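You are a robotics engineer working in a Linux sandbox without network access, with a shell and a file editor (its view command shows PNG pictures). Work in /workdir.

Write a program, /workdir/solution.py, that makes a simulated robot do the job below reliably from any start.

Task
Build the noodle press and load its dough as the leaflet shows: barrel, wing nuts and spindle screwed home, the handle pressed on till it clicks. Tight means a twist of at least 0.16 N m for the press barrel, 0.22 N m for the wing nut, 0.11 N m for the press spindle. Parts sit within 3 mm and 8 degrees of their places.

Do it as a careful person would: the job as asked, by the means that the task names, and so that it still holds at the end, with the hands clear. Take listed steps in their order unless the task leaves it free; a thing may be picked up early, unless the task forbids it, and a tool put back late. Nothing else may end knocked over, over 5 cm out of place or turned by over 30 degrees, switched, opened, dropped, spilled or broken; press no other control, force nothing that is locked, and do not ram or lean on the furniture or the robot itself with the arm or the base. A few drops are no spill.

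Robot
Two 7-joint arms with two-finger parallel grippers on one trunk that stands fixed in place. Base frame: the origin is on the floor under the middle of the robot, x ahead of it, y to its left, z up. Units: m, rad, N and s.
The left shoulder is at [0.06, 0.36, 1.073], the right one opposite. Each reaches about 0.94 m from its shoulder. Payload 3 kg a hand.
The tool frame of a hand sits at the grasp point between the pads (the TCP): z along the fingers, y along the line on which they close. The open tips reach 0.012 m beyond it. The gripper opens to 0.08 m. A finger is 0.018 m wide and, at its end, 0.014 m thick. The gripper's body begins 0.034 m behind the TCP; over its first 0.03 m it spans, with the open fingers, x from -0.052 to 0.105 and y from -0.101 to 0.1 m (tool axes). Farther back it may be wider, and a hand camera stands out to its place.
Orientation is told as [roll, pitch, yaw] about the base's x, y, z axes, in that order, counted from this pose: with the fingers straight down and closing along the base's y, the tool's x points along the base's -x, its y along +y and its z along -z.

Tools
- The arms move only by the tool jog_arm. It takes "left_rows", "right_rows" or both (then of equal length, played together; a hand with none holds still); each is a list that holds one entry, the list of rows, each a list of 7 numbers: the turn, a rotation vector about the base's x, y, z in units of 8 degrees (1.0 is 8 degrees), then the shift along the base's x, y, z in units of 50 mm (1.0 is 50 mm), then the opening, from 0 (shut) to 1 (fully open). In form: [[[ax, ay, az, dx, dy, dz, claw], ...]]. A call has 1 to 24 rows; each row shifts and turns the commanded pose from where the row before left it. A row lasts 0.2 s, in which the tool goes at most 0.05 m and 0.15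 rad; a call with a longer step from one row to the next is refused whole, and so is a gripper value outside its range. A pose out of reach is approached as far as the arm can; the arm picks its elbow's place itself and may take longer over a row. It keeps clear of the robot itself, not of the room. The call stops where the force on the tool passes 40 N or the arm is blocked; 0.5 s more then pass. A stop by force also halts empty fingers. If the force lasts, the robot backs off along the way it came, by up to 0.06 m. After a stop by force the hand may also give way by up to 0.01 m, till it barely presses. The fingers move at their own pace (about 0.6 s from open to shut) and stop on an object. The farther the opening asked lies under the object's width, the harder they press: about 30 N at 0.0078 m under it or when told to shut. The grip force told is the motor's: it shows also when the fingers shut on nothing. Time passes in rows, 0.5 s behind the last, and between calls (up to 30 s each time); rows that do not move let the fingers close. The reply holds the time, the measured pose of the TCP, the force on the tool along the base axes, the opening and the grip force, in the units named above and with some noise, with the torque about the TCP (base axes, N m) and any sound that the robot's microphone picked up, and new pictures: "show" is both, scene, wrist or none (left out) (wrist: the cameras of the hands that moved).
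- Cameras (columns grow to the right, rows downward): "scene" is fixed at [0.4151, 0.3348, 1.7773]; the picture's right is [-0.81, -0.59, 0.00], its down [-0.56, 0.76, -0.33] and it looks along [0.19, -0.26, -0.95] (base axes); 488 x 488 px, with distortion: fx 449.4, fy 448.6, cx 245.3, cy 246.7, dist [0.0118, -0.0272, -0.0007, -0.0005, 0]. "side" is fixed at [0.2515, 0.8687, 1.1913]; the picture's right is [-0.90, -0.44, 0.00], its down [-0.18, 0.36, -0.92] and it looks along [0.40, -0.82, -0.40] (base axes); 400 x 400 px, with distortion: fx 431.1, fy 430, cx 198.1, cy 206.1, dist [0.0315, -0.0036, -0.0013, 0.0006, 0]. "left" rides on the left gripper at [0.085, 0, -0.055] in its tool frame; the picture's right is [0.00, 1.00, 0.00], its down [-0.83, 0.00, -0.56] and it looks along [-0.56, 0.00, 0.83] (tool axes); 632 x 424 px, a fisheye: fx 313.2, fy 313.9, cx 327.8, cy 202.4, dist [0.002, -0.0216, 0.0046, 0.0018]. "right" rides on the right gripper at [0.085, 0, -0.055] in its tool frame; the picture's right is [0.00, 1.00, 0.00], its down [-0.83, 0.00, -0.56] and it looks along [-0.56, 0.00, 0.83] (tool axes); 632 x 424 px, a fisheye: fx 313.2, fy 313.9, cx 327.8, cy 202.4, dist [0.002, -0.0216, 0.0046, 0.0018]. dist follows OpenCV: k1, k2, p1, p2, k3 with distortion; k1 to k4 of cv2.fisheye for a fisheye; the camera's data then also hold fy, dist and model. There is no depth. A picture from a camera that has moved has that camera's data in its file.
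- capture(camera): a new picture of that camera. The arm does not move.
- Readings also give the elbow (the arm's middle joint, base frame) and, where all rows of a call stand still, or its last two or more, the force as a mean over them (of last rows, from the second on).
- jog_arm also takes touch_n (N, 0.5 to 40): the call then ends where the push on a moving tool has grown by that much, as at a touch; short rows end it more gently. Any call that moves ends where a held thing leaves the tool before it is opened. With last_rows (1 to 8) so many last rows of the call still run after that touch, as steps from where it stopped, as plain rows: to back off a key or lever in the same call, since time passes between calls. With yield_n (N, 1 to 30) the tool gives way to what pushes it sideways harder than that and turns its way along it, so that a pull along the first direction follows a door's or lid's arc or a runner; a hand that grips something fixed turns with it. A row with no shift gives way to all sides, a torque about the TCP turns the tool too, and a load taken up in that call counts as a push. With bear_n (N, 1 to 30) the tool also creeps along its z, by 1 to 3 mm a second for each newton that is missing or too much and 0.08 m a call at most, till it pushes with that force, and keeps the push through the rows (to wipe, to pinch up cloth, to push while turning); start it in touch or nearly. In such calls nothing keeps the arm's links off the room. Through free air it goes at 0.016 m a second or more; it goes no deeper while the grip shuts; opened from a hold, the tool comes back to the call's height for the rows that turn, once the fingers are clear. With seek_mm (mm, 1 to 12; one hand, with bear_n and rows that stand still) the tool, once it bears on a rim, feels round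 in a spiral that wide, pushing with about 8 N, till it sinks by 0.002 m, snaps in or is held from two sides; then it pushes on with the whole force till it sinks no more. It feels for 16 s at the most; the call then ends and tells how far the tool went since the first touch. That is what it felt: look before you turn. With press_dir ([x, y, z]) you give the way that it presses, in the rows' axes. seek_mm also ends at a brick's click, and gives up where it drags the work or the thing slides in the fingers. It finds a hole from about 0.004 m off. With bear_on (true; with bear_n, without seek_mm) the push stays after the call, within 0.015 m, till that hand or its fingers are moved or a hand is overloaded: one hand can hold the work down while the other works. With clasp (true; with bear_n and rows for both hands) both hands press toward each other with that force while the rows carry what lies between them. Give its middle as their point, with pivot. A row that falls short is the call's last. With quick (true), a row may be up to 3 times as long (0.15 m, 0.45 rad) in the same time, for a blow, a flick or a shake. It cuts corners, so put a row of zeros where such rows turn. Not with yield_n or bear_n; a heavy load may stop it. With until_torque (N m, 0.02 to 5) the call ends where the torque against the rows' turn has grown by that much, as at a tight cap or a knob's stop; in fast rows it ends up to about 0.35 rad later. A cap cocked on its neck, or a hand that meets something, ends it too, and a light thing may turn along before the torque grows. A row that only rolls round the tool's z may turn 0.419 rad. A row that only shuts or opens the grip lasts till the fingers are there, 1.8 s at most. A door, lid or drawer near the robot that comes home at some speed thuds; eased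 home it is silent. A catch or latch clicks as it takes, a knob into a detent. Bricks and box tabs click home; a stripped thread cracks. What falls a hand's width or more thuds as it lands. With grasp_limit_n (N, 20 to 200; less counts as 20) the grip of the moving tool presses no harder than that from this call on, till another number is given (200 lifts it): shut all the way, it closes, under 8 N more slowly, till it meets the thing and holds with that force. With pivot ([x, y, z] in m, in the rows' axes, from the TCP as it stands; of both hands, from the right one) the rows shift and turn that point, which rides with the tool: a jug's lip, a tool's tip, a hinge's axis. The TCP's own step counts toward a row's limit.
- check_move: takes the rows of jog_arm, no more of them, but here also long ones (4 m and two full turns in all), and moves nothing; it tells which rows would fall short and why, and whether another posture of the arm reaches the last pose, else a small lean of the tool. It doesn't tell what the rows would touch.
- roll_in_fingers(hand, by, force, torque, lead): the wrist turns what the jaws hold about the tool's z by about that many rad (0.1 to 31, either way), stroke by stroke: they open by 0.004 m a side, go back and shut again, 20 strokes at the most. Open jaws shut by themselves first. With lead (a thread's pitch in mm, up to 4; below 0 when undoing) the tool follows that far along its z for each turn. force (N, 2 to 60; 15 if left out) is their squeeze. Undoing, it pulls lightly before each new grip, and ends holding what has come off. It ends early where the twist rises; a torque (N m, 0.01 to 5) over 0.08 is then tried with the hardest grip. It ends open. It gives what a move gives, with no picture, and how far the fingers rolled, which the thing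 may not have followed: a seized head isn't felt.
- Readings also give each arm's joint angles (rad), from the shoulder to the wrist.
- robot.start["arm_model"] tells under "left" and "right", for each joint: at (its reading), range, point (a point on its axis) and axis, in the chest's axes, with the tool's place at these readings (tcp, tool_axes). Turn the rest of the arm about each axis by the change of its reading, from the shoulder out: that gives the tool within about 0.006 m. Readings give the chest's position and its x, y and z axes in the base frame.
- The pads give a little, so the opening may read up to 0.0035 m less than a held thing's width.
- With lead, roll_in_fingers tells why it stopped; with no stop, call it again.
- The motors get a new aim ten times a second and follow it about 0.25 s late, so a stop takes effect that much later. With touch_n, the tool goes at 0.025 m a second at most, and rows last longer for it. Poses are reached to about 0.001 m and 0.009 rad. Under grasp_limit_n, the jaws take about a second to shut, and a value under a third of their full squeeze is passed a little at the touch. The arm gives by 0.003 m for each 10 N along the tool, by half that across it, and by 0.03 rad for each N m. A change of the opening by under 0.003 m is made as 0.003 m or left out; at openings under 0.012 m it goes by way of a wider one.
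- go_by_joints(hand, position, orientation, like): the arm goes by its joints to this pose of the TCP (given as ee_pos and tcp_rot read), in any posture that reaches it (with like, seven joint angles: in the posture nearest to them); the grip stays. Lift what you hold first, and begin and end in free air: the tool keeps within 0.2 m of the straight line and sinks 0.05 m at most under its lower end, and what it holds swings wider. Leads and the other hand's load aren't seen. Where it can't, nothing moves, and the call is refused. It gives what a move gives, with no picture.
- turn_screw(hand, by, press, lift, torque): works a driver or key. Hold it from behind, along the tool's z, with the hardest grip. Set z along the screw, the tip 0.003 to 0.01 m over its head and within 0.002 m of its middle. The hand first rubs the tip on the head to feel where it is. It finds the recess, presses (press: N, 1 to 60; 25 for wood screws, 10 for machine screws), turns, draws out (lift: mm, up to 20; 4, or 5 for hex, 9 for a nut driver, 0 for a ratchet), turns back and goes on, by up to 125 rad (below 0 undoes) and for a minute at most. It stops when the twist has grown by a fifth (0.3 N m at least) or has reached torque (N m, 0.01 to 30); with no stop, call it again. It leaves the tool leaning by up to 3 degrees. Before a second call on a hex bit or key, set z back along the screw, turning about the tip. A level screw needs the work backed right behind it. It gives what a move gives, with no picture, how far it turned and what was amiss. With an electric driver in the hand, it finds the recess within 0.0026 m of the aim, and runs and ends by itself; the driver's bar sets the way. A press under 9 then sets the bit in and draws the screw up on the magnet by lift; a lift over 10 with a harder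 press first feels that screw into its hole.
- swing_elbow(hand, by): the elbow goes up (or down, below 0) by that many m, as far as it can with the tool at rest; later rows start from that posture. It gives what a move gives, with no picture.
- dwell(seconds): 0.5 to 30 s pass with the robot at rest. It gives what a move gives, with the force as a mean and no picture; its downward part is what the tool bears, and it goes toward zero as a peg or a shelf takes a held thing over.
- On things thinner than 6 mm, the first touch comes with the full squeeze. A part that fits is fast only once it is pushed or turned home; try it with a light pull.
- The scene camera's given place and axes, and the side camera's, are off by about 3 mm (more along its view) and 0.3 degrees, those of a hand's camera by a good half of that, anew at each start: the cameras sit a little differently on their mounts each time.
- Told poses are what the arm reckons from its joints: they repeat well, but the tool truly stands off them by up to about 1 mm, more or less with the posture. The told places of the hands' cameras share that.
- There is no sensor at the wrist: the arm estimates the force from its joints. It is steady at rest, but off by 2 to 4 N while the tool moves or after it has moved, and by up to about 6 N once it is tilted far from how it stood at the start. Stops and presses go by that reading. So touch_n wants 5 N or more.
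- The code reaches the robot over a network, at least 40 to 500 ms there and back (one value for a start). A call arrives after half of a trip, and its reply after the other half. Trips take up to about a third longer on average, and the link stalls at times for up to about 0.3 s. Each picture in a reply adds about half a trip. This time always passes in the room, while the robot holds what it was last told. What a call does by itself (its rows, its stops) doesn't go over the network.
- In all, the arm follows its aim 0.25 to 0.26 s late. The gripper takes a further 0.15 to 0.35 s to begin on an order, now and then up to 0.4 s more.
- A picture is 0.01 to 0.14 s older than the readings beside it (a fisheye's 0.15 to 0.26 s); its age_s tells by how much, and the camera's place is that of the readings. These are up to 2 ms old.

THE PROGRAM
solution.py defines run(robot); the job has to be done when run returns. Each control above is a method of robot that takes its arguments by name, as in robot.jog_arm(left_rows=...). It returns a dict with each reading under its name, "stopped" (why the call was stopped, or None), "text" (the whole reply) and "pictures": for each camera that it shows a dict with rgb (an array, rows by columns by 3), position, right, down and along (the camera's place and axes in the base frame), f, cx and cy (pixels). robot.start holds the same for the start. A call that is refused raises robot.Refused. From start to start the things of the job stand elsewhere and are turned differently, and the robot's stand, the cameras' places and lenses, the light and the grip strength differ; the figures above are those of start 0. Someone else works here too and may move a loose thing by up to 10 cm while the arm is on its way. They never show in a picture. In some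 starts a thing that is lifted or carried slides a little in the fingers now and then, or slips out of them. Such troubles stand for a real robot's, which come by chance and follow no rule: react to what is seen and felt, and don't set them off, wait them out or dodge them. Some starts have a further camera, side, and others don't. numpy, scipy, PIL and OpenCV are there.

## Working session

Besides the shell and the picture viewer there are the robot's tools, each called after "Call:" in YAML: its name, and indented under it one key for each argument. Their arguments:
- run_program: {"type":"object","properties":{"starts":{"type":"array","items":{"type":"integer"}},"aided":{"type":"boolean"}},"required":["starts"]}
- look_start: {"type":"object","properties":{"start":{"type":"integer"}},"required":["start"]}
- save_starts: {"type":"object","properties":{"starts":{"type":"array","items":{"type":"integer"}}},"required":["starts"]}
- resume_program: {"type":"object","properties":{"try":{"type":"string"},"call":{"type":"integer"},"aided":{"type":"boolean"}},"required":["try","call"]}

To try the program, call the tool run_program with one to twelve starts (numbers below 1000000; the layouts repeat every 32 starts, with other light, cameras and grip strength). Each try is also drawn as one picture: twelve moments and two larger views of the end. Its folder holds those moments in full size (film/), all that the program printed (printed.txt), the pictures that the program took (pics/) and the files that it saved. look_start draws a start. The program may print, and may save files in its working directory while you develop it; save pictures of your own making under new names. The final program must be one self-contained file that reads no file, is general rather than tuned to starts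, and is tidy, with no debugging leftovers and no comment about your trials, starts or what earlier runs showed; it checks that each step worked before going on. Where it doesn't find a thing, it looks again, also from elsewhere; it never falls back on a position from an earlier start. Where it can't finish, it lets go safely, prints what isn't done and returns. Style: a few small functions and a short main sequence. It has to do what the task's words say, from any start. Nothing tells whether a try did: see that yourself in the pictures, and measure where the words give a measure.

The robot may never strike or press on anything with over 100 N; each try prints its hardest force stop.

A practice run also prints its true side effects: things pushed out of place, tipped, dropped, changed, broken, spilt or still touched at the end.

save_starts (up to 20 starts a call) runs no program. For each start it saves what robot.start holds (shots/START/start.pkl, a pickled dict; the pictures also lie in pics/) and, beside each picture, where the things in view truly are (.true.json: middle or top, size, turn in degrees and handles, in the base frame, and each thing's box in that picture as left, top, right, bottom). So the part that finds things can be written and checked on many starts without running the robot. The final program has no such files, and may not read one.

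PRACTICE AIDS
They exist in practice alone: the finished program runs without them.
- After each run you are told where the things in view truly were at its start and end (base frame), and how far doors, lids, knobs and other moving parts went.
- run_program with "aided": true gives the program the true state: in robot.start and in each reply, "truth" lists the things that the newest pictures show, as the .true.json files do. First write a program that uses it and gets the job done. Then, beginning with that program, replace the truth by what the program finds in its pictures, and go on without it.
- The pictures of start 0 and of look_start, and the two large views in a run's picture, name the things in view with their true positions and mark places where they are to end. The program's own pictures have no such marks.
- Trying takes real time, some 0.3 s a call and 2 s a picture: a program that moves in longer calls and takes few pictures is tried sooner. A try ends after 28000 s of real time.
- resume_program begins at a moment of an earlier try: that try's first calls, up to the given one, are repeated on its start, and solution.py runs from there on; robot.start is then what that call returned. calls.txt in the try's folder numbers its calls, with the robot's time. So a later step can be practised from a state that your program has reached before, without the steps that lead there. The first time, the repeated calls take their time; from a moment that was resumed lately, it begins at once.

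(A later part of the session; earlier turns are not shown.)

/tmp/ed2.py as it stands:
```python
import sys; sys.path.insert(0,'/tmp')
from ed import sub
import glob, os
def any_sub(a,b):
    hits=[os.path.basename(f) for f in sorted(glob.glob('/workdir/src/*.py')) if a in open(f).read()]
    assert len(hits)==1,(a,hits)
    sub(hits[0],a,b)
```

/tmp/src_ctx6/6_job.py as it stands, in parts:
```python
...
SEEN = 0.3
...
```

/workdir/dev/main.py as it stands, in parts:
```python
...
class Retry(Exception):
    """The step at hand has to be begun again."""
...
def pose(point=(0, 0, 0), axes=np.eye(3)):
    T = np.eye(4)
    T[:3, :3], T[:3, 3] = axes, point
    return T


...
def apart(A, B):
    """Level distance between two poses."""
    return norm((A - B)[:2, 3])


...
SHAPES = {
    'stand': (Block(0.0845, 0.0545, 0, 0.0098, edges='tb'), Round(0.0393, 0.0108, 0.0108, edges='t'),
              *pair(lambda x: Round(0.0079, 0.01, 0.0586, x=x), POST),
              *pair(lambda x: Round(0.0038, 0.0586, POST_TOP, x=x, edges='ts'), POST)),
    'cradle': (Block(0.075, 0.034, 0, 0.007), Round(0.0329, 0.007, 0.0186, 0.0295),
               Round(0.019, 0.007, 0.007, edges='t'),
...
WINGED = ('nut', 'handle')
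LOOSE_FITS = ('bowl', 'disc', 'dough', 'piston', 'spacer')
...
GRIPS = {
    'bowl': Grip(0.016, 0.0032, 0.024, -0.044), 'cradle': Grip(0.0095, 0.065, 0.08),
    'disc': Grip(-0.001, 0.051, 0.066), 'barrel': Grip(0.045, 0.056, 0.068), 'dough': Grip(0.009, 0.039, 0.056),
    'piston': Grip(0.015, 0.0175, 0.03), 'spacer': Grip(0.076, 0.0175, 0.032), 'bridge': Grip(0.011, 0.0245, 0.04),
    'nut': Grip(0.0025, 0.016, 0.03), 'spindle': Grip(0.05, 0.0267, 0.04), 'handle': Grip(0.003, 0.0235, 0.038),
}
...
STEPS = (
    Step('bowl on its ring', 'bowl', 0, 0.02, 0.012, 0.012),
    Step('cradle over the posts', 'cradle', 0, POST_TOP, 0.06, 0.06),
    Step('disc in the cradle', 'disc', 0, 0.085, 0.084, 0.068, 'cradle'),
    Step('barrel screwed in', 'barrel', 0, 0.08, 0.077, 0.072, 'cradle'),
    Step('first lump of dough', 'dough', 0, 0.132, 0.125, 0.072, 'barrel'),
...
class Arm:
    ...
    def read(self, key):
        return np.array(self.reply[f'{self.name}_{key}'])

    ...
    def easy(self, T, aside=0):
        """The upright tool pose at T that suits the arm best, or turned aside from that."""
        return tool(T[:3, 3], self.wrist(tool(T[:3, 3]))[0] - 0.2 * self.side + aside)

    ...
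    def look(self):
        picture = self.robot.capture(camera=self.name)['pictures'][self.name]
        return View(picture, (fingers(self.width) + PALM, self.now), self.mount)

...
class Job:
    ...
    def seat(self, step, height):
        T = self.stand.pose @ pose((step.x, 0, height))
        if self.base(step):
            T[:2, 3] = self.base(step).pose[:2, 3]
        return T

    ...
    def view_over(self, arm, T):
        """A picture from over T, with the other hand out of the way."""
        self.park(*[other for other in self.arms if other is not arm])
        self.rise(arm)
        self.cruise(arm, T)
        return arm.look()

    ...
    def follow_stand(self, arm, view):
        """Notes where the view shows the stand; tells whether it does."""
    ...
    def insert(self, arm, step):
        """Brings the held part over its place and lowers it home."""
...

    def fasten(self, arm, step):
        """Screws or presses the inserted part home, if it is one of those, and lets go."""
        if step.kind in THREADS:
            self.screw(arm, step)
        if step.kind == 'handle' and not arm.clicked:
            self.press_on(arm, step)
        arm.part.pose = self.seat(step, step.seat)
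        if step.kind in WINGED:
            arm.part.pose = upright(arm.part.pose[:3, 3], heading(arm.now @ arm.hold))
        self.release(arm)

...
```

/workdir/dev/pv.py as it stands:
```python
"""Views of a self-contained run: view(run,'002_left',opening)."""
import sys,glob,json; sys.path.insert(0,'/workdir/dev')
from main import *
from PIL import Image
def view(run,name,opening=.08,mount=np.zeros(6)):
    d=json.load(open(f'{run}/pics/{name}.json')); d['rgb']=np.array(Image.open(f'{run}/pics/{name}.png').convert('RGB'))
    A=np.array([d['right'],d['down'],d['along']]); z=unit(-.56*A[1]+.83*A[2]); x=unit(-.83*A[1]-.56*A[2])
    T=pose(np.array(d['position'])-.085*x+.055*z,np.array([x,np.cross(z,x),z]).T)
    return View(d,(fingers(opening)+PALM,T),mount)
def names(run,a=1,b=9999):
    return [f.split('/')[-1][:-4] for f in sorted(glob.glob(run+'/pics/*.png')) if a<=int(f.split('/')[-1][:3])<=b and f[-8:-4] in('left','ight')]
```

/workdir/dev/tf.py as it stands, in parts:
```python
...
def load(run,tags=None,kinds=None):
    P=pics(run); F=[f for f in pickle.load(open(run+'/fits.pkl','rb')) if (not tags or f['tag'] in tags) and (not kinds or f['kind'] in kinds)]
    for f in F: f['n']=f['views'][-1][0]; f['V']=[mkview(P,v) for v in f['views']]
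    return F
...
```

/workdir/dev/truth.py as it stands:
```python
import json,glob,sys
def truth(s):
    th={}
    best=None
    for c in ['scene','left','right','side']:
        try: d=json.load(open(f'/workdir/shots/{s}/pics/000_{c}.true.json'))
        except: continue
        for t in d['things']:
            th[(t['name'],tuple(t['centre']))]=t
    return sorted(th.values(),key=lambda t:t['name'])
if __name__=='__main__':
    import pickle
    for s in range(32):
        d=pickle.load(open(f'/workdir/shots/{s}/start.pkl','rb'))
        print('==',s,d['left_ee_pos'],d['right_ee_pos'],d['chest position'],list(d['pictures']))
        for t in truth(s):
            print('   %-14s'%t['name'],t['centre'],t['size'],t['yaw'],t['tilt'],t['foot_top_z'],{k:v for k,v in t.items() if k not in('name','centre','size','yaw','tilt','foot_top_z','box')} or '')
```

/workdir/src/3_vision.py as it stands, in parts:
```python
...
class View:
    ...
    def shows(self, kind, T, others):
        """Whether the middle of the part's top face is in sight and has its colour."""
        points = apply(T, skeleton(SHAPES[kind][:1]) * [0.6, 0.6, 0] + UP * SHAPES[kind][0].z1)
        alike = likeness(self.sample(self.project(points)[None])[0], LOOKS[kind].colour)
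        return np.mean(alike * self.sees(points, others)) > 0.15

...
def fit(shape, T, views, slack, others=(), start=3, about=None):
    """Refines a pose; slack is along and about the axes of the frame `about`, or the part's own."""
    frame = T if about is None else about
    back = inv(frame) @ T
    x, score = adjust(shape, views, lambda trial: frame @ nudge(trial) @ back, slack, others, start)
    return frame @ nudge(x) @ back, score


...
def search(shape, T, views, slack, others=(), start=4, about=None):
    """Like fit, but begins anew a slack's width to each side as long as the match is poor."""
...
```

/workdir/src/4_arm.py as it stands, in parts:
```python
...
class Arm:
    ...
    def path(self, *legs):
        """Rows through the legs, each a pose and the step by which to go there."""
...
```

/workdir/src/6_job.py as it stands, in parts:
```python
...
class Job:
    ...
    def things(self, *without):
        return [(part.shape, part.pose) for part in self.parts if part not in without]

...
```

```bash
cd /tmp && cat > /tmp/tinst.py <<'EOF'
import sys,pickle; sys.path.insert(0,'/workdir/dev')
from pv import *
R=[r for i in range(4) for r in pickle.load(open('/tmp/insb%d.pkl'%i,'rb')) if r['s'] not in (283,270) and '034_start119' not in r['run']]
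rng=np.random.default_rng(0)
f=lambda v:' '.join('%2d'%round(100*a) for a in v)
for k,st in list(enumerate(STEPS))[int(sys.argv[1])::2]:
    if st.kind in('disc','dough'): continue
    X=[r for r in R if r['name']==st.name]; out={}
    for r in X:
        v=view(r['run'],r['n'],GRIPS[st.kind].opening,r['mt']); v0=k and view(r['run'],r['n0'],GRIPS[STEPS[k-1].kind].opening,r['mt0'])
        a=rng.uniform(0,7); D=pose((.0025*np.cos(a),.0025*np.sin(a),0))
        for name,m,play,start in (('now',fit,.002 if st.kind in LOOSE_FITS else .0005,3),('wide',fit,.002,6),('search',search,.002,4)):
            sl=(play,play,.002,0,0,.2*(st.kind in WINGED))
            def sc(v,T,o):
                F,s=m(SHAPES[st.kind],T,[v],sl,o,start); return s*(apart(F,T)<.005 and abs(F[2,3]-T[2,3])<.006)
            out.setdefault(name,[]).append((sc(v,r['T'],r['o']),sc(v,D@r['T'],r['o']),sc(v0,r['T0'],r['o0']) if k else 0))
    print(st.name)
    for name,x in out.items():
        x=np.array(x); print('   %-7s P'%name,f(np.sort(x[:,0])[:5]),'| off',f(np.sort(x[:,1])[:9]),'| A',f(np.sort(x[:,2])[::-1][:7]))
EOF
time (for i in 0 1; do OMP_NUM_THREADS=1 python3 /tmp/tinst.py $i > /tmp/inst$i.log 2>&1 & done; wait); cat /tmp/inst?.log
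```

```text
bowl on its ring
   now     P 71 72 72 73 74 | off 56 57 57 59 60 60 62 62 63 | A  0  0  0  0  0  0  0
   wide    P 71 72 72 73 74 | off 56 60 63 65 65 65 65 67 71 | A  0  0  0  0  0  0  0
   search  P 71 72 72 73 73 | off 56 57 59 59 61 62 63 63 65 | A  0  0  0  0  0  0  0
piston on the dough
   now     P 60 60 61 62 63 | off 45 55 56 57 58 61 61 62 62 | A 55 48 36  0  0  0  0
   wide    P 60 61 61 63 64 | off 54 55 56 61 62 62 62 63 64 | A 55 48  0  0  0  0  0
   search  P 58 60 61 62 63 | off 56 57 61 61 61 62 62 62 64 | A 57  0  0  0  0  0  0
second spacer
   now     P 14 19 21 35 55 | off 16 18 21 22 38 38 40 47 49 | A 29 23 23 21 20 20 19
   wide    P  0  0 45 47 55 | off  0  0 46 57 60 61 61 62 63 | A 43 34 27 13 13  9  8
   search  P  0  0  0  0 57 | off  0  0 36 56 57 61 61 61 62 | A 47  0  0  0  0  0  0
first wing nut screwed on
   now     P 30 54 55 55 55 | off 19 20 21 22 23 24 25 27 28 | A 36 34 30 29 29 27 27
   wide    P 31 54 55 55 56 | off 26 26 27 27 31 55 56 56 56 | A 36 35 33 32 31 31 30
   search  P 56 56 56 56 56 | off 34 35 55 56 56 57 57 57 58 | A 43 41 41 40 39 37 37
spindle screwed in
   now     P 46 47 49 50 51 | off 27 27 28 28 31 42 42 42 44 | A 21 21 20 19 19 19 17
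   wide    P 54 55 55 57 58 | off 53 54 55 56 57 59 59 60 60 | A 27 24 23 21 21 20 19
   search  P 56 56 56 57 58 | off 55 56 56 57 58 58 60 60 60 | A 32 28 23 23 22 22 21
cradle over the posts
   now     P 56 58 58 62 62 | off 51 54 58 61 61 62 63 64 65 | A 22 22 22 20 19 19 19
   wide    P 56 58 59 62 62 | off 56 58 58 62 62 63 63 64 65 | A 23 21 20 18  0  0  0
   search  P 56 58 58 62 62 | off 56 58 58 62 62 63 63 64 65 | A  0  0  0  0  0  0  0
barrel screwed in
   now     P 52 54 55 56 58 | off 37 39 39 40 43 43 43 44 45 | A 42 40 39 38 38 37 37
   wide    P 55 55 58 58 60 | off 38 48 51 52 54 57 58 58 59 | A 38 36 36 34 34 34 33
   search  P 56 56 58 58 60 | off 56 56 58 59 59 60 60 60 61 | A 43 41 40 38 38 38 38
first spacer
   now     P 56 68 68 68 69 | off 52 56 56 58 58 67 68 69 69 | A 28 15 14 13 13 13 12
   wide    P 56 68 68 68 69 | off 56 67 68 69 69 69 69 70 71 | A 41 31 29 19 19 14 13
   search  P 56 68 68 69 69 | off 56 67 68 69 69 69 69 70 71 | A 30 22  0  0  0  0  0
bridge over the posts
   now     P 14 45 49 55 55 | off 13 28 30 32 45 48 54 54 55 | A 29 26 21 20 20 17 16
   wide    P 14 45 49 55 55 | off 13 45 49 55 55 61 64 65 65 | A 31 24 22 21 19 18 17
   search  P 15 45 49 55 55 | off 15 45 49 55 58 61 64 65 65 | A 32 18 18 18 17 17  0
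second wing nut screwed on
   now     P 28 45 52 54 54 | off 22 24 25 26 26 29 30 30 32 | A 35 34 33 27 26 26 26
   wide    P 55 56 57 57 57 | off 22 24 25 55 58 58 59 59 59 | A 71 36 35 34 33 28 27
   search  P 56 56 56 58 58 | off 37 55 56 56 57 58 59 59 59 | A 66 47 37 34 28  0  0
handle pressed on
   now     P 70 71 72 72 72 | off 27 34 37 39 39 43 44 45 46 | A 34 28 28 27 27 25 25
   wide    P 71 72 72 72 73 | off 36 71 72 72 72 73 74 74 76 | A 37 30 30 29 28 28 28
   search  P 71 72 72 72 73 | off  0 71 72 72 72 73 74 75 76 | A 39 33 32 29 29 29 29
real	2m0.975s
user	2m57.528s
sys	0m0.347s
```

```bash
cd /workdir && cat dev/tf.py; grep -h "follow_stand" runs/0[23]*_start*/log.txt | wc -l; grep -H "follow_stand" runs/0[23]*_start*/log.txt | python3 -c "
import sys,re,numpy as np
for l in sys.stdin:
    m=re.search(r'stand (\d\.\d+) d \[(.*?)\]\[(.*?)\]',l)
    if not m: continue
    d=eval(m[2]); a=eval(m[3])
    if (np.hypot(*d[:2])>2.5 or float(m[1])<.55) and '252' not in l: print(l.strip()[5:120])
"
```

```text
"""Reloads the fits of a run: load(run) -> list of dicts with View objects."""
import sys,pickle,glob,json
sys.path.insert(0,'/workdir/dev')
from main import *
import main as M
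from PIL import Image
def pics(run):
    out={}
    for f in glob.glob(run+'/pics/*.json'):
        if 'true' in f: continue
        d=json.load(open(f)); out[tuple(np.round(d['position'],4))+tuple(np.round(d['along'],4))]=f[:-5]+'.png'
    return out
def mkview(P,v):
    n,pic,hand,T=v; pic=dict(pic)
    f=P[tuple(np.round(pic['position'],4))+tuple(np.round(pic['along'],4))]
    pic['rgb']=np.array(Image.open(f).convert('RGB')); V=View(pic,hand,np.zeros(6)); V.pose=T; V.eye=T[:3,3]; V.file=f
    return V
def load(run,tags=None,kinds=None):
    P=pics(run); F=[f for f in pickle.load(open(run+'/fits.pkl','rb')) if (not tags or f['tag'] in tags) and (not kinds or f['kind'] in kinds)]
    for f in F: f['n']=f['views'][-1][0]; f['V']=[mkview(P,v) for v in f['views']]
    return F
def crop(V,items,centre,r,size=420,others=()):
    c=V.project(np.array(centre,float)); half=r*313/norm(centre-V.eye); k=size/2/half
    A=np.array([[k,0,size/2-k*c[0]],[0,k,size/2-k*c[1]]])
    im=cv2.warpAffine(V.picture['rgb'],A,(size,size),flags=cv2.INTER_CUBIC)
    for (shape,T),col in zip(items,[(255,0,0),(0,255,0),(0,255,255),(255,0,255)]):
        for p in V.project(apply(T,V.outline(shape,T,others)[:,:3])): cv2.circle(im,tuple(np.round(A@[*p,1]).astype(int).tolist()),1,col,-1)
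    return im
def sheet(ims,name,cols=3):
    ims=list(ims)
    while len(ims)%cols: ims.append(0*ims[0])
    Image.fromarray(np.vstack([np.hstack(ims[i:i+cols]) for i in range(0,len(ims),cols)])).save('/workdir/view/'+name)
def label(im,t): cv2.putText(im,t,(4,16),0,.5,(255,255,0),1); return im
def mm(v): return np.round(np.asarray(v)*1000,1).tolist()
def fmt(T): return '%s%s'%(mm(T[:3,3]),np.round(Rotation.from_matrix(T[:3,:3]).as_euler('xyz',degrees=True),1).tolist())
1025
026_start0/log.txt:#61 122s r421     follow_stand stand 0.49 d [-0.7,-0.5,0.0][0.0,0.0,0.2]
026_start1/log.txt:#59 132s r446     follow_stand stand 0.46 d [-0.8,0.2,-0.0][0.0,0.0,0.2]
026_start2/log.txt:#73 169s r523     follow_stand stand 0.49 d [-0.6,0.1,0.0][0.0,0.0,0.2]
026_start5/log.txt:#40 76s r290     follow_stand stand 0.50 d [-0.6,-0.4,0.0][0.0,0.0,0.2]
026_start5/log.txt:#307 638s r2679     follow_stand stand 0.52 d [-0.7,-0.2,0.0][0.0,0.0,0.2]
029_start34/log.txt:#74 189s r523     follow_stand stand 0.48 d [-0.3,-0.4,0.0][0.0,0.0,0.1]
029_start36/log.txt:#84 186s r545     follow_stand stand 0.51 d [-0.9,0.3,0.0][0.0,0.0,0.2]
029_start36/log.txt:#269 580s r1782     follow_stand stand 0.52 d [-0.2,-0.2,0.0][0.0,0.0,0.1]
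029_start53/log.txt:#55 114s r358     follow_stand stand 0.48 d [-0.0,0.2,0.0][0.0,0.0,-0.2]
029_start58/log.txt:#73 155s r455     follow_stand stand 0.45 d [-0.4,0.4,0.0][0.0,0.0,-0.1]
029_start58/log.txt:#241 481s r1567     follow_stand stand 0.50 d [-0.3,1.0,0.0][0.0,0.0,0.2]
029_start58/log.txt:#253 505s r1676     follow_stand stand 0.53 d [0.1,0.3,0.0][0.0,0.0,-0.1]
029_start58/log.txt:#257 515s r1706     follow_stand stand 0.58 d [6.4,-0.5,0.0][0.0,0.0,-0.4]
029_start58/log.txt:#267 535s r1753     follow_stand stand 0.60 d [-6.4,0.2,0.0][0.0,0.0,0.4]
033_start105/log.txt:#68 147s r556     follow_stand stand 0.52 d [0.0,0.0,-0.0][0.0,0.0,0.1]
033_start126/log.txt:#66 144s r521     follow_stand stand 0.45 d [-1.3,-0.6,0.0][0.0,0.0,0.2]
033_start126/log.txt:#166 362s r1495     follow_stand stand 0.62 d [-0.6,-2.8,0.0][0.0,0.0,0.0]
033_start149/log.txt:#45 92s r356     follow_stand stand 0.43 d [-0.3,-0.0,0.0][0.0,0.0,-0.2]
033_start149/log.txt:#174 383s r1692     follow_stand stand 0.55 d [1.3,3.1,0.0][0.0,0.0,-0.7]
033_start149/log.txt:#185 402s r1810     follow_stand stand 0.56 d [6.0,2.4,0.0][0.0,0.0,0.5]
033_start34/log.txt:#67 169s r578     follow_stand stand 0.36 d [0.1,-0.3,0.0][0.0,0.0,0.0]
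033_start34/log.txt:#187 471s r1907     follow_stand stand 0.63 d [2.7,-1.6,0.0][0.0,0.0,1.7]
034_start119/log.txt:#46 96s r369     follow_stand stand 0.39 d [-1.3,-0.4,0.0][0.0,0.0,0.1]
034_start119/log.txt:#75 175s r724     follow_stand stand 0.67 d [0.0,2.9,0.0][0.0,0.0,-0.4]
034_start120/log.txt:#68 146s r503     follow_stand stand 0.46 d [-0.3,-0.3,0.0][0.0,0.0,0.2]
034_start120/log.txt:#175 367s r1332     follow_stand stand 0.53 d [0.4,0.1,0.0][0.0,0.0,0.1]
034_start147/log.txt:#66 139s r490     follow_stand stand 0.45 d [0.9,-0.6,0.0][0.0,0.0,0.2]
034_start147/log.txt:#70 148s r524     follow_stand stand 0.53 d [0.1,0.1,0.0][0.0,0.0,0.1]
034_start157/log.txt:#46 95s r364     follow_stand stand 0.38 d [-0.7,-0.8,0.0][0.0,0.0,0.0]
034_start157/log.txt:#51 105s r406     follow_stand stand 0.54 d [0.9,0.6,0.0][0.0,0.0,0.0]
034_start157/log.txt:#61 140s r527     follow_stand stand 0.53 d [-0.4,-0.4,0.0][0.0,0.0,0.1]
034_start157/log.txt:#93 223s r923     follow_stand stand 0.54 d [-0.9,-0.1,0.0][0.0,0.0,0.2]
035_start119/log.txt:#46 94s r378     follow_stand stand 0.43 d [-0.5,-0.7,0.0][0.0,0.0,-0.0]
035_start2/log.txt:#87 195s r714     follow_stand stand 0.44 d [0.1,-0.2,0.0][0.0,0.0,0.3]
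035_start21/log.txt:#47 99s r389     follow_stand stand 0.41 d [-0.1,-0.2,0.0][0.0,0.0,-0.1]
035_start21/log.txt:#238 502s r2104     follow_stand stand 0.73 d [-2.3,-1.7,0.0][0.0,0.0,0.2]
035_start30/log.txt:#66 135s r499     follow_stand stand 0.49 d [-0.7,-0.8,-0.0][0.0,0.0,-0.0]
035_start30/log.txt:#115 230s r889     follow_stand stand 0.78 d [0.6,-2.6,0.0][0.0,0.0,0.1]
035_start30/log.txt:#150 317s r1206     follow_stand stand 0.63 d [0.5,-2.5,0.0][0.0,0.0,-0.1]
035_start30/log.txt:#287 631s r3206     follow_stand stand 0.59 d [-1.7,-3.8,0.0][0.0,0.0,-3.2]
038_start235/log.txt:#90 211s r801     follow_stand stand 0.41 d [-0.6,0.0,0.0][0.0,0.0,0.0]
038_start240/log.txt:#67 158s r626     follow_stand stand 0.42 d [-0.2,-0.3,0.0][0.0,0.0,0.3]
038_start241/log.txt:#67 140s r625     follow_stand stand 0.43 d [-0.9,0.3,0.0][0.0,0.0,0.0]
038_start244/log.txt:#66 135s r568     follow_stand stand 0.49 d [-0.3,-0.4,0.0][0.0,0.0,0.1]
038_start246/log.txt:#46 94s r453     follow_stand stand 0.36 d [-0.8,0.6,-0.0][0.0,0.0,-1.1]
038_start249/log.txt:#66 160s r631     follow_stand stand 0.39 d [-0.9,-0.7,0.0][0.0,0.0,0.1]
038_start251/log.txt:#66 139s r592     follow_stand stand 0.47 d [-0.5,-0.6,0.0][0.0,0.0,0.2]
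039_start241/log.txt:#98 211s r785     follow_stand stand 0.68 d [2.4,1.2,-0.0][0.0,0.0,0.1]
039_start241/log.txt:#191 378s r1376     follow_stand stand 0.38 d [10.4,-5.0,0.0][0.0,0.0,0.5]
039_start241/log.txt:#191 378s r1378     follow_stand stand 0.24 d [0.3,0.8,0.0][0.0,0.0,2.4]
039_start241/log.txt:#191 378s r1379     follow_stand stand 0.43 d [-4.5,-0.4,0.0][0.0,0.0,1.6]
039_start246/log.txt:#77 170s r648     follow_stand stand 0.36 d [0.1,-0.7,0.0][0.0,0.0,0.3]
039_start246/log.txt:#77 170s r651     follow_stand stand 0.36 d [0.1,-0.8,0.0][0.0,0.0,1.4]
039_start246/log.txt:#77 170s r653     follow_stand stand 0.29 d [0.5,-1.8,0.0][0.0,0.0,1.7]
039_start246/log.txt:#77 170s r654     follow_stand stand 0.23 d [6.8,0.5,0.0][0.0,0.0,1.5]
039_start246/log.txt:#116 276s r1009     follow_stand stand 0.48 d [-0.4,0.7,0.0][0.0,0.0,0.2]
039_start246/log.txt:#116 276s r1011     follow_stand stand 0.48 d [-0.1,1.0,0.0][0.0,0.0,1.4]
039_start246/log.txt:#116 276s r1012     follow_stand stand 0.29 d [0.1,0.6,0.0][0.0,0.0,1.6]
039_start246/log.txt:#116 276s r1014     follow_stand stand 0.23 d [1.3,0.2,0.0][0.0,0.0,1.0]
```

```bash
cd /workdir && cat > /tmp/e43.py <<'EOF'
import sys; sys.path.insert(0,'/tmp')
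from ed2 import any_sub
any_sub("""        play = 0.002 if step.kind in LOOSE_FITS else 0.0005
""","""        slack, others = (0.002, 0.002, 0.002, 0, 0, 0.2 * (step.kind in WINGED)), self.things(part)
""")
any_sub("""            slack = (play, play, 0.002, 0, 0, 0.2 * (step.kind in WINGED))
            found, score = fit(part.shape, T, [view], slack, self.things(part))
            seen = view.shows(step.kind, found, self.things(part)) if step.kind in ('disc', 'dough') else score > SEEN
""","""            others = self.things(part)
            found, score = fit(part.shape, T, [view], slack, others, 6 if step.kind not in BY_COLOUR else 3)
            seen = view.shows(step.kind, found, others) if step.kind in BY_COLOUR else score > SEEN
""")
EOF
grep -n "LOOSE_FITS" src/*.py; sed -n '/def inspect/,/raise Retry/p' src/6_job.py; cat /tmp/mocks.py | head -30; sed -n 1,60p dev/mock.py
```

```text
src/2_parts.py:33:LOOSE_FITS = ('bowl', 'disc', 'dough', 'piston', 'spacer')
src/6_job.py:440:        play = 0.002 if step.kind in LOOSE_FITS else 0.0005
    def inspect(self, arm, part, step):
        """Checks by eye that the part is on its seat, if need be from other sides. Disc and dough are
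        told by their colour, as their rims look like those of the press around them."""
        play = 0.002 if step.kind in LOOSE_FITS else 0.0005
        for side in (0, 1.2, -1.2):
            seat = self.seat(step, step.seat)
            view = self.view_over(arm, arm.easy(seat, side)) if side else arm.look()
            self.follow_stand(arm, view)
            T = pose(self.seat(step, step.seat)[:3, 3], part.pose[:3, :3])
            slack = (play, play, 0.002, 0, 0, 0.2 * (step.kind in WINGED))
            found, score = fit(part.shape, T, [view], slack, self.things(part))
            seen = view.shows(step.kind, found, self.things(part)) if step.kind in ('disc', 'dough') else score > SEEN
            if seen and apart(found, T) < 0.005 and abs(found[2, 3] - T[2, 3]) < 0.006:
                part.pose, part.mounted = T, True
                return
        raise Retry(f'the {step.kind} is not on its seat')
"""Kinematic mock: catches Python errors on the main path and on retry paths."""
import sys,pickle,os,time
sys.path.insert(0,'/workdir/dev')
import main as M
from main import *
import tfind
s=int(sys.argv[1]); FAIL=sys.argv[2:]; V=os.environ.get('V')
class Rob:
    class Refused(Exception): pass
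    def __init__(r):
        r.start=pickle.load(open('/workdir/shots/0/start.pkl','rb')); r.st={k:v for k,v in r.start.items() if k!='pictures'}; r.t=0; r.n=0; r.job=None; r.turned=0
    def T(r,h): return tool(r.st[h+'_ee_pos'],*r.st[h+'_tcp_rot'][::-1])
    def put(r,h,T): r.st[h+'_ee_pos']=T[:3,3].tolist(); r.st[h+'_tcp_rot']=tool_angles(T).tolist()
    def rep(r,**k): r.n+=1; r.t+=.3; return {**r.st,'time':r.t,'stopped':None,**k}
    def jog_arm(r,**k):
        stop=None; heard=None
        for a in r.job.arms:
            h=a.name
            if h+'_rows' not in k: continue
            rows=k[h+'_rows'][0]; assert 1<=len(rows)<=24,len(rows); T=r.T(h)
            for row in rows:
                sp,sh=np.array(row[:3])*8*DEG,np.array(row[3:6])*.05
                pure=norm(sh)==0 and norm(np.cross(unit(sp),T[:3,2]))<.08
                assert norm(sh)<=.05 and norm(sp)<=(.419 if pure else .15),(row,T); assert 0<=row[6]<=1
                if 'until_torque' in k:
                    kind=a.part.kind
                    if r.turned+norm(sp)>THREADS[kind].turns*2*np.pi+.3: stop='torque'; break
                    r.turned+=norm(sp)
                T=pose(T[:3,3]+sh,turn(sp)@T[:3,:3]); r.t+=max(.2,norm(sh)/.025*('touch_n' in k))
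            r.put(h,T); o=rows[-1][6]*.08
"""Kinematic mock: catches Python errors on the main path and on retry paths."""
import sys,pickle,os,time
sys.path.insert(0,'/workdir/dev')
import main as M
from main import *
import tfind
s=int(sys.argv[1]); FAIL=sys.argv[2:]; V=os.environ.get('V')
class Rob:
    class Refused(Exception): pass
    def __init__(r):
        r.start=pickle.load(open('/workdir/shots/0/start.pkl','rb')); r.st={k:v for k,v in r.start.items() if k!='pictures'}; r.t=0; r.n=0; r.job=None; r.turned=0
    def T(r,h): return tool(r.st[h+'_ee_pos'],*r.st[h+'_tcp_rot'][::-1])
    def put(r,h,T): r.st[h+'_ee_pos']=T[:3,3].tolist(); r.st[h+'_tcp_rot']=tool_angles(T).tolist()
    def rep(r,**k): r.n+=1; r.t+=.3; return {**r.st,'time':r.t,'stopped':None,**k}
    def jog_arm(r,**k):
        stop=None; heard=None
        for a in r.job.arms:
            h=a.name
            if h+'_rows' not in k: continue
            rows=k[h+'_rows'][0]; assert 1<=len(rows)<=24,len(rows); T=r.T(h)
            for row in rows:
                sp,sh=np.array(row[:3])*8*DEG,np.array(row[3:6])*.05
                pure=norm(sh)==0 and norm(np.cross(unit(sp),T[:3,2]))<.08
                assert norm(sh)<=.05 and norm(sp)<=(.419 if pure else .15),(row,T); assert 0<=row[6]<=1
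                if 'until_torque' in k:
                    kind=a.part.kind
                    if r.turned+norm(sp)>THREADS[kind].turns*2*np.pi+.3: stop='torque'; break
                    r.turned+=norm(sp)
                T=pose(T[:3,3]+sh,turn(sp)@T[:3,:3]); r.t+=max(.2,norm(sh)/.025*('touch_n' in k))
            r.put(h,T); o=rows[-1][6]*.08
            w=a.part.grip(a.hold).width if a.part else .007
            r.st[h+'_gripper_width']=max(o,w); r.st[h+'_grip_force']=30. if o<=w else 0.
            if not a.part: r.turned=0 if len(k)==1 and r.job.arms[0].part is None and r.job.arms[1].part is None else r.turned
            if 'bear_n' in k: heard='snap'
        r.t+=.5
        return r.rep(stopped=stop,heard=heard)
    def go_by_joints(r,hand,position,orientation,like):
        a=[a for a in r.job.arms if a.name==hand][0]; T=tool(position,*orientation[::-1]); assert a.stretch(T)<.716,(a.stretch(T),position); assert -3.65<like[-1]<2.08,like
        r.put(hand,T); r.t+=2.5; return r.rep()
    def capture(r,camera):
        p=dict(r.start['pictures'][camera]); T=r.T(camera); p['position']=apply(T,[.085,0,-.055]); A=T[:3,:3]
        p['right'],p['down'],p['along']=A@[0,1,0],A@[-.83,0,-.56],A@[-.56,0,.83]; r.t+=.3
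        return r.rep(pictures={camera:p})
rob=Rob()
init=M.Job.__init__
def i2(self,robot): init(self,robot); rob.job=self
M.Job.__init__=i2
cnt={}
def adj(shape,views,place,slack,others=(),start=3):
    x=np.zeros(len(slack)); place(x); f=sys._getframe(); names=[]
    while f: names.append(f.f_code.co_name); f=f.f_back
    kind=[k for k in SHAPES if SHAPES[k]==shape][0]
    for key in FAIL:
        tag,k,n=key.split(':')
        if tag in names and k==kind:
            cnt[key]=cnt.get(key,0)+1
            if cnt[key]<=int(n): return x,.05
    return x,.8
M.adjust=adj
from truth import truth
```

```bash
cd /workdir && cat > /tmp/e43.py <<'EOF'
import sys,re; sys.path.insert(0,'/tmp')
from ed2 import any_sub
s=open('/workdir/src/6_job.py').read()
old=s[s.index("    def inspect(self"):s.index("    def fasten(self")]
any_sub(old,'''    def seated(self, part, T, view):
        """Whether the view shows the part at T. Disc and dough are told by their colour, as their
        rims look like those of the press around them."""
        if part.kind in ('disc', 'dough'):
            return view.shows(part.kind, T, self.things(part))
        slack = (0.002, 0.002, 0.002, 0, 0, 0.2 * (part.kind in WINGED))
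        found, score = fit(part.shape, T, [view], slack, self.things(part), start=6)
        return score > SEEN and apart(found, T) < 0.005 and abs(found[2, 3] - T[2, 3]) < 0.006

    def inspect(self, arm, part, step):
        """Checks by eye that the part is on its seat, if need be from other sides."""
        for side in (0, 1.2, -1.2):
            view = self.view_over(arm, arm.easy(self.seat(step, step.seat), side)) if side else arm.look()
            self.follow_stand(arm, view)
            T = pose(self.seat(step, step.seat)[:3, 3], part.pose[:3, :3])
            if self.seated(part, T, view):
                part.pose, part.mounted = T, True
                return
        raise Retry(f'the {step.kind} is not on its seat')

''')
any_sub("LOOSE_FITS = ('bowl', 'disc', 'dough', 'piston', 'spacer')\n","")
EOF
python3 /tmp/e43.py && python3 dev/build.py && awk 'length>120' dev/main.py; sed -n 60,100p dev/mock.py; grep -n "adjust=adj" /tmp/mocks.py dev/mock.py
```

```text
from truth import truth
TR=truth(s); P=[]; TRAYS=[]; KIND={v:k for k,v in tfind.NAME.items()}
for t in TR:
    if t['name'] in KIND: P.append((KIND[t['name']],upright(t['centre'],t['yaw']*DEG)@nudge([0,0,0,t['tilt']*DEG*(t['tilt']>15),0,0])@pose((0,0,-t['size'][2]/2))))
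    else: TRAYS.append(((Block(t['size'][0]/2,t['size'][1]/2,0,.01),),upright([*t['centre'][:2],.74],t['yaw']*DEG)))
D=dict(P); F=upright(D['barrel'][:3,3]*[1,1,0]+[0,0,.74],heading(D['barrel'])); q=apply(inv(F),[D[k][:3,3] for k in('bowl','barrel','disc')]); lo,hi=q.min(0)-.06,q.max(0)+.06
TRAYS.append(((Block(*(hi-lo)[:2]/2,0,.01,*(hi+lo)[:2]/2),),F))
class Tab:
    def __init__(s,*a): s.things=[(p.shape[:1],p.pose,p) for p in rob.job.parts if p.kind in PLATES+('stand',)]
    def room(s,lifted=()):
        th=TRAYS+[(a,b) for a,b,p in s.things if p not in lifted]
        return lambda pts: min(min(distance(sh,T,np.c_[pts[:,:2],pts[:,0]*0+T[2,3]+.003]).min() for sh,T in th),pts[:,0].min()-.33)
M.Table=Tab
M.refine_turned=lambda kind,T,views,others=():M.refine(kind,T,views,others)
def rec(kinds,plans,known,least):
    out=[]; kinds=list(kinds); job=rob.job
    for k,T in P:
        if k in kinds:
            kinds.remove(k); out.append(Part(k,job.stand.pose if k=='stand' and job.stand else getattr(job,'last',{}).get(k,T) if k in PLATES else T))
    return out
sv=M.Job.survey
def s2(self,w=True,with_stand=None):
    self.last={p.kind:p.pose for p in self.parts}; sv(self,w if with_stand is None else with_stand)
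M.Job.survey=s2
M.recognise=rec
do=M.Job.do
def d2(self,step):
    t,c=rob.t,time.process_time(); rob.turned=0; do(self,step); V and print('%s %.0f+%.1f'%(step.kind,rob.t-t,time.process_time()-c),end=' | ')
M.Job.do=d2
G=os.environ.get('G'); cl=M.Job.close
def c2(self,a):
    p=a.part; T=a.now; th=self.things(p)
    b=min(gap(BODY,T,th+[(p.shape,p.pose)]),apply(T,skeleton(BODY))[:,2].min()-TABLE-.013); f=gap(fingers(p.grip(a.hold).opening),T,th+self.rests); lean=np.arccos(min(1,-T[2,2]))/DEG
    if G and (b<.015 or f<.005 or lean>3): print('%s b%.0f f%.0f lean%.0f rel%.0f;'%(p.kind,b*1e3,f*1e3,lean,np.arccos(min(1,-(inv(p.pose)@T)[2,2]))/DEG),end=' ')
    return cl(self,a)
M.Job.close=c2
rl=M.Job.release
def r2(self,a):
    p=a.part; T=a.now; th=self.things(p); b=gap(BODY,T,th); lean=np.arccos(min(1,-T[2,2]))/DEG
    if G and (b<.008 and p.kind not in('barrel','spacer') or lean>3): print('REL %s b%.0f lean%.0f;'%(p.kind,b*1e3,lean),end=' ')
    return rl(self,a)
/tmp/mocks.py:59:M.adjust=adj
dev/mock.py:59:M.adjust=adj
```

```bash
cd /workdir && sed -i 's/^M.adjust=adj/M.adjust=adj; M.View.shows=(lambda f:lambda *a:f(*a) or True)(M.View.shows)/' dev/mock.py /tmp/mocks.py && time (for i in 2 5 18 21 14 0; do echo $i; done | OMP_NUM_THREADS=1 xargs -P2 -I{} sh -c 'G=1 python3 dev/mock.py {} 2>&1 | tail -3 | cut -c1-400'); cd /tmp; OMP_NUM_THREADS=1 python3 /tmp/mocks.py 22 2>&1 | tail -14 | cut -c1-200
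```

```text
The press is built and loaded.
5 350 calls 783 s [0. 0.]
bridge b23 f1000 lean31 rel60; REL bridge b1000 lean30; Looking again: the bridge needs another grip.
The press is built and loaded.
2 402 calls 897 s [-0.05 -0.01]
bridge b38 f1000 lean10 rel10; REL bridge b34 lean10; The press is built and loaded.
18 372 calls 836 s [-0.05  0.  ]
bridge b14 f42 lean12 rel20; REL bridge b29 lean20; The press is built and loaded.
21 353 calls 791 s [0. 0.]
The press is built and loaded.
14 370 calls 829 s [-0.03 -0.01]
The press is built and loaded.
0 370 calls 832 s [-0.07 -0.03]
Looking again: the bowl slipped.
recover bowl
Looking again: the barrel slipped.
recover barrel
Looking again: the handle slipped.
The press is built and loaded.
22 243 calls 473 s [-0.  0.]
real	0m55.128s
user	1m33.881s
sys	0m1.369s
```

```bash
cd /workdir && cp dev/main.py solution.py && cp dev/main.py dev/solution_v42.py
```

```text
(no output)
```

Call:
run_program:
  starts: [302,305,308,313]

```text
start 302: the program ran to its end; ended at 991 s after 380 calls; force stops 0; side effects: none; picture: runs/042_start302/film.png
truly, at the start (base frame, m): press stand middle [0.682, 0.077, 0.832], turned -94.0 degrees; noodle bowl middle [0.63, 0.412, 0.762], turned -95.0 degrees; barrel cradle middle [0.498, 0.416, 0.762], turned 45.0 degrees; noodle disc middle [0.512, 0.259, 0.755], turned -95.0 degrees; press piston middle [0.5, -0.285, 0.758], turned -90.0 degrees; press bridge middle [0.747, 0.397, 0.762], turned 98.0 degrees; dough lump middle [0.5, -0.117, 0.756], turned -90.0 degrees; spacer tube middle [0.695, -0.11, 0.789], turned -90.0 degrees; dough lump middle [0.5, -0.192, 0.756], turned -90.0 degrees; spacer tube middle [0.695, -0.165, 0.789], turned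 -90.0 degrees; press barrel middle [0.611, 0.278, 0.774], turned -95.0 degrees; wing nut middle [0.59, -0.115, 0.754], turned -90.0 degrees; wing nut middle [0.59, -0.28, 0.754], turned -90.0 degrees; press spindle middle [0.615, -0.205, 0.782], turned -90.0 degrees; press handle middle [0.695, -0.255, 0.753], turned -90.0 degrees; blue tray middle [0.605, 0.339, 0.746], turned -95.0 degrees
truly, at the end (base frame, m): press stand middle [0.661, 0.055, 0.832], turned -97.0 degrees; noodle bowl middle [0.661, 0.055, 0.77], turned -144.0 degrees; barrel cradle middle [0.661, 0.055, 0.809], turned 84.0 degrees; noodle disc middle [0.662, 0.054, 0.81], turned -127.0 degrees; press piston middle [0.661, 0.055, 0.874], turned -62.0 degrees; press bridge middle [0.661, 0.055, 0.907], turned 83.0 degrees; dough lump middle [0.661, 0.055, 0.848], turned -87.0 degrees; spacer tube middle [0.655, -0.005, 0.853], turned -97.0 degrees; dough lump middle [0.661, 0.057, 0.824], turned -72.0 degrees; spacer tube middle [0.669, 0.115, 0.853], turned -63.0 degrees; press barrel middle [0.661, 0.055, 0.842], turned -172.0 degrees; wing nut middle [0.668, 0.114, 0.918], turned -24.0 degrees; wing nut middle [0.655, -0.005, 0.918], turned 98.0 degrees; press spindle middle [0.661, 0.055, 0.928], turned 79.0 degrees; press handle middle [0.661, 0.055, 0.961], turned -97.0 degrees; blue tray middle [0.605, 0.339, 0.746], turned -95.0 degrees
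The press is built and loaded.

start 305: the program ran to its end; ended at 966 s after 410 calls; force stops 0; side effects: none; picture: runs/042_start305/film.png
truly, at the start (base frame, m): press stand middle [0.784, 0.067, 0.832], turned -89.0 degrees; noodle bowl middle [0.722, 0.415, 0.762], turned -88.0 degrees; barrel cradle middle [0.62, 0.376, 0.762], turned -88.0 degrees; noodle disc middle [0.625, 0.248, 0.755], turned -88.0 degrees; press piston middle [0.592, -0.286, 0.758], turned -90.0 degrees; press bridge middle [0.612, 0.178, 0.749], turned -174.0 degrees; dough lump middle [0.594, -0.118, 0.756], turned -90.0 degrees; spacer tube middle [0.789, -0.112, 0.789], turned -90.0 degrees; dough lump middle [0.593, -0.193, 0.756], turned -90.0 degrees; spacer tube middle [0.788, -0.167, 0.789], turned -90.0 degrees; press barrel middle [0.721, 0.279, 0.774], turned -88.0 degrees; wing nut middle [0.684, -0.116, 0.754], turned -90.0 degrees; wing nut middle [0.682, -0.281, 0.754], turned -90.0 degrees; press spindle middle [0.708, -0.207, 0.782], turned -90.0 degrees; press handle middle [0.787, -0.257, 0.753], turned -90.0 degrees; blue tray middle [0.706, 0.339, 0.746], turned -88.0 degrees
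truly, at the end (base frame, m): press stand middle [0.674, 0.048, 0.832], turned -90.0 degrees; noodle bowl middle [0.674, 0.047, 0.77], turned -139.0 degrees; barrel cradle middle [0.674, 0.048, 0.809], turned -89.0 degrees; noodle disc middle [0.674, 0.047, 0.81], turned -118.0 degrees; press piston middle [0.674, 0.047, 0.874], turned -56.0 degrees; press bridge middle [0.674, 0.049, 0.907], turned 91.0 degrees; dough lump middle [0.671, 0.047, 0.848], turned -63.0 degrees; spacer tube middle [0.674, -0.012, 0.853], turned -85.0 degrees; dough lump middle [0.673, 0.047, 0.824], turned -71.0 degrees; spacer tube middle [0.674, 0.108, 0.853], turned -64.0 degrees; press barrel middle [0.674, 0.048, 0.842], turned -158.0 degrees; wing nut middle [0.674, -0.012, 0.918], turned -36.0 degrees; wing nut middle [0.674, 0.108, 0.918], turned 99.0 degrees; press spindle middle [0.674, 0.049, 0.928], turned 79.0 degrees; press handle middle [0.674, 0.049, 0.961], turned -90.0 degrees; blue tray middle [0.706, 0.339, 0.746], turned -88.0 degrees
Looking again: the dough is not where it was seen.
The press is built and loaded.

start 308: the program ran to its end; ended at 1063 s after 380 calls; force stops 0; side effects: none; picture: runs/042_start308/film.png
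truly, at the start (base frame, m): press stand middle [0.681, 0.074, 0.832], turned -98.0 degrees; noodle bowl middle [0.684, 0.419, 0.762], turned -87.0 degrees; barrel cradle middle [0.582, 0.379, 0.762], turned -87.0 degrees; noodle disc middle [0.588, 0.251, 0.755], turned -87.0 degrees; press piston middle [0.55, -0.285, 0.758], turned -90.0 degrees; press bridge middle [0.82, 0.421, 0.76], turned 69.0 degrees; dough lump middle [0.55, -0.117, 0.756], turned -90.0 degrees; spacer tube middle [0.745, -0.11, 0.789], turned -90.0 degrees; dough lump middle [0.55, -0.192, 0.756], turned -90.0 degrees; spacer tube middle [0.745, -0.165, 0.789], turned -90.0 degrees; press barrel middle [0.684, 0.283, 0.774], turned -87.0 degrees; wing nut middle [0.64, -0.115, 0.754], turned -90.0 degrees; wing nut middle [0.64, -0.28, 0.754], turned -90.0 degrees; press spindle middle [0.665, -0.205, 0.782], turned -90.0 degrees; press handle middle [0.745, -0.255, 0.753], turned -90.0 degrees; red tray middle [0.645, -0.2, 0.755], turned -90.0 degrees
truly, at the end (base frame, m): press stand middle [0.652, 0.061, 0.832], turned -101.0 degrees; noodle bowl middle [0.652, 0.061, 0.77], turned -148.0 degrees; barrel cradle middle [0.652, 0.06, 0.809], turned -100.0 degrees; noodle disc middle [0.653, 0.059, 0.81], turned -133.0 degrees; press piston middle [0.652, 0.059, 0.874], turned -66.0 degrees; press bridge middle [0.653, 0.06, 0.907], turned 79.0 degrees; dough lump middle [0.652, 0.059, 0.848], turned -86.0 degrees; spacer tube middle [0.641, 0.002, 0.853], turned -70.0 degrees; dough lump middle [0.652, 0.06, 0.824], turned -76.0 degrees; spacer tube middle [0.664, 0.119, 0.853], turned -64.0 degrees; press barrel middle [0.652, 0.06, 0.842], turned -167.0 degrees; wing nut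 middle [0.641, 0.002, 0.918], turned -36.0 degrees; wing nut middle [0.664, 0.12, 0.918], turned -63.0 degrees; press spindle middle [0.653, 0.06, 0.928], turned 82.0 degrees; press handle middle [0.653, 0.06, 0.961], turned -101.0 degrees; blue tray middle [0.669, 0.343, 0.746], turned -87.0 degrees
The press is built and loaded.

start 313: the program ran to its end; ended at 1182 s after 423 calls; force stops 0; side effects: none; picture: runs/042_start313/film.png
truly, at the start (base frame, m): press stand middle [0.774, 0.078, 0.832], turned -81.0 degrees; noodle bowl middle [0.712, 0.405, 0.762], turned -87.0 degrees; barrel cradle middle [0.579, 0.37, 0.762], turned 131.0 degrees; noodle disc middle [0.618, 0.237, 0.755], turned -87.0 degrees; press piston middle [0.6, -0.285, 0.758], turned -90.0 degrees; press bridge middle [0.846, 0.444, 0.761], turned 160.0 degrees; dough lump middle [0.6, -0.117, 0.756], turned -90.0 degrees; spacer tube middle [0.795, -0.11, 0.789], turned -90.0 degrees; dough lump middle [0.6, -0.192, 0.756], turned -90.0 degrees; spacer tube middle [0.795, -0.165, 0.789], turned -90.0 degrees; press barrel middle [0.714, 0.27, 0.774], turned -87.0 degrees; wing nut middle [0.69, -0.115, 0.754], turned -90.0 degrees; wing nut middle [0.69, -0.28, 0.754], turned -90.0 degrees; press spindle middle [0.715, -0.205, 0.782], turned -90.0 degrees; press handle middle [0.795, -0.255, 0.753], turned -90.0 degrees; red tray middle [0.695, -0.2, 0.755], turned -90.0 degrees
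truly, at the end (base frame, m): press stand middle [0.675, 0.049, 0.832], turned -82.0 degrees; noodle bowl middle [0.675, 0.05, 0.77], turned -135.0 degrees; barrel cradle middle [0.675, 0.049, 0.809], turned 98.0 degrees; noodle disc middle [0.676, 0.049, 0.81], turned -114.0 degrees; press piston middle [0.675, 0.048, 0.874], turned -47.0 degrees; press bridge middle [0.675, 0.049, 0.907], turned 99.0 degrees; dough lump middle [0.675, 0.049, 0.848], turned -61.0 degrees; spacer tube middle [0.684, -0.01, 0.853], turned -73.0 degrees; dough lump middle [0.675, 0.049, 0.824], turned 170.0 degrees; spacer tube middle [0.666, 0.109, 0.853], turned -65.0 degrees; press barrel middle [0.675, 0.049, 0.842], turned -149.0 degrees; wing nut middle [0.684, -0.01, 0.918], turned -44.0 degrees; wing nut middle [0.666, 0.108, 0.918], turned 112.0 degrees; press spindle middle [0.675, 0.049, 0.928], turned 80.0 degrees; press handle middle [0.675, 0.049, 0.961], turned -82.0 degrees; blue tray middle [0.698, 0.329, 0.746], turned -87.0 degrees
Looking again: the dough is not where it was seen.
The press is built and loaded.
```

View /workdir/runs/042_start302/film.png

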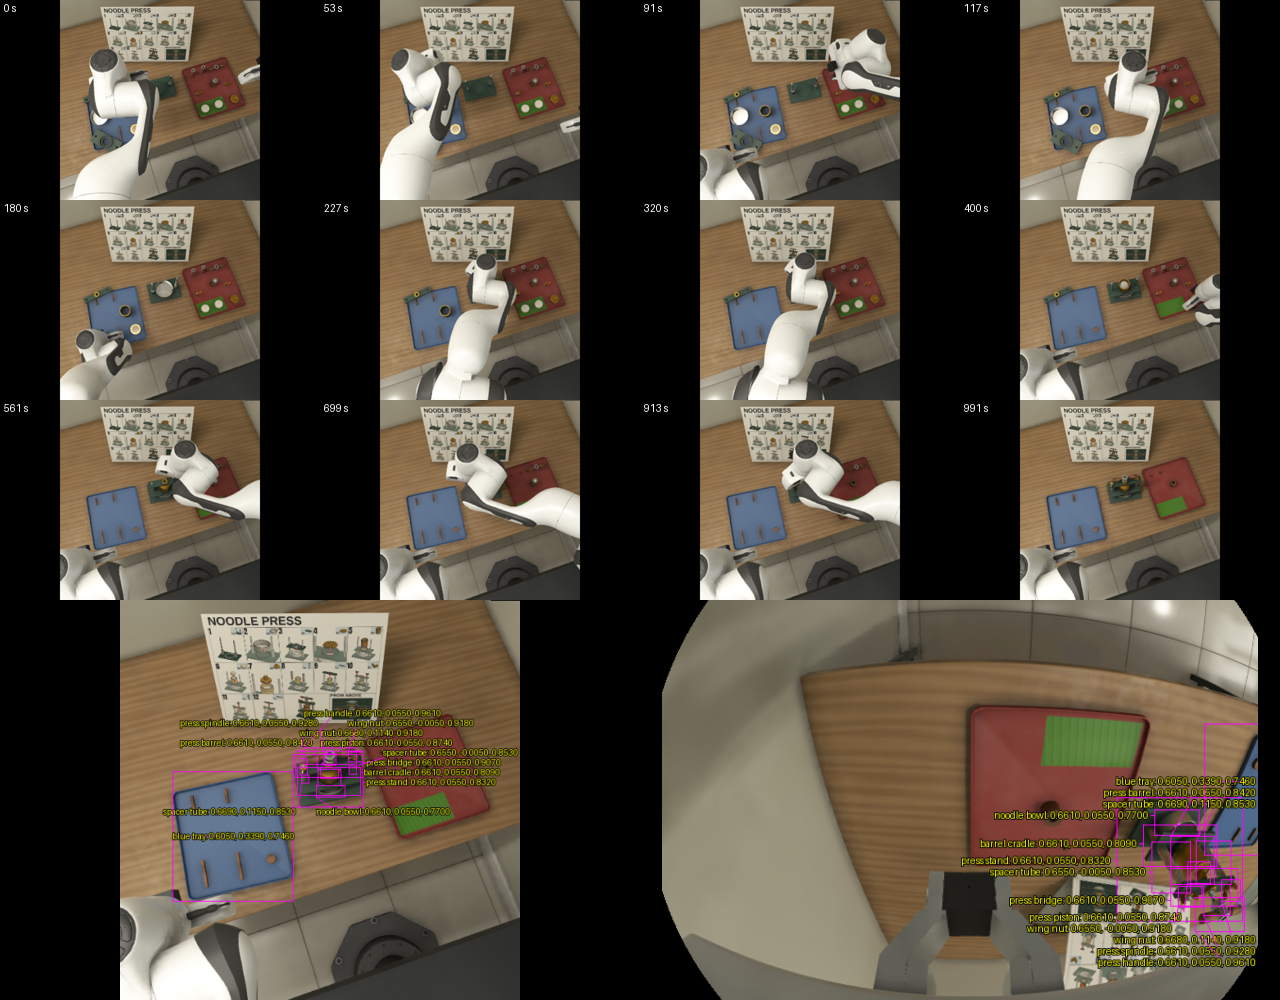

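```bash
cd /workdir; ls runs/042_start302; for s in 302 305 308 313; do echo $s; cat runs/042_start$s/printed.txt; ls runs/042_start$s/pics/*.png | wc -l; done; tail -25 runs/042_start302/calls.txt | cut -c1-200
```

```text
calls.txt
film
film.png
pics
printed.txt
solution.py
302
The press is built and loaded.
92
305
Looking again: the dough is not where it was seen.
The press is built and loaded.
102
308
The press is built and loaded.
92
313
Looking again: the dough is not where it was seen.
The press is built and loaded.
108
356 943.4 s jog_arm
357 946.0 s jog_arm
358 946.2 s capture
359 948.9 s go_by_joints
360 949.2 s capture
361 952.4 s go_by_joints
362 955.5 s jog_arm
363 955.8 s capture
364 960.0 s jog_arm
365 961.6 s jog_arm
366 965.5 s jog_arm
367 967.4 s go_by_joints
368 967.7 s capture
369 969.7 s jog_arm
370 969.9 s capture
371 971.6 s jog_arm
372 974.5 s jog_arm
373 977.0 s jog_arm
374 978.3 s jog_arm
375 980.3 s jog_arm
376 983.4 s jog_arm
377 984.8 s jog_arm
378 986.9 s jog_arm
379 987.2 s capture
380 990.7 s go_by_joints
```

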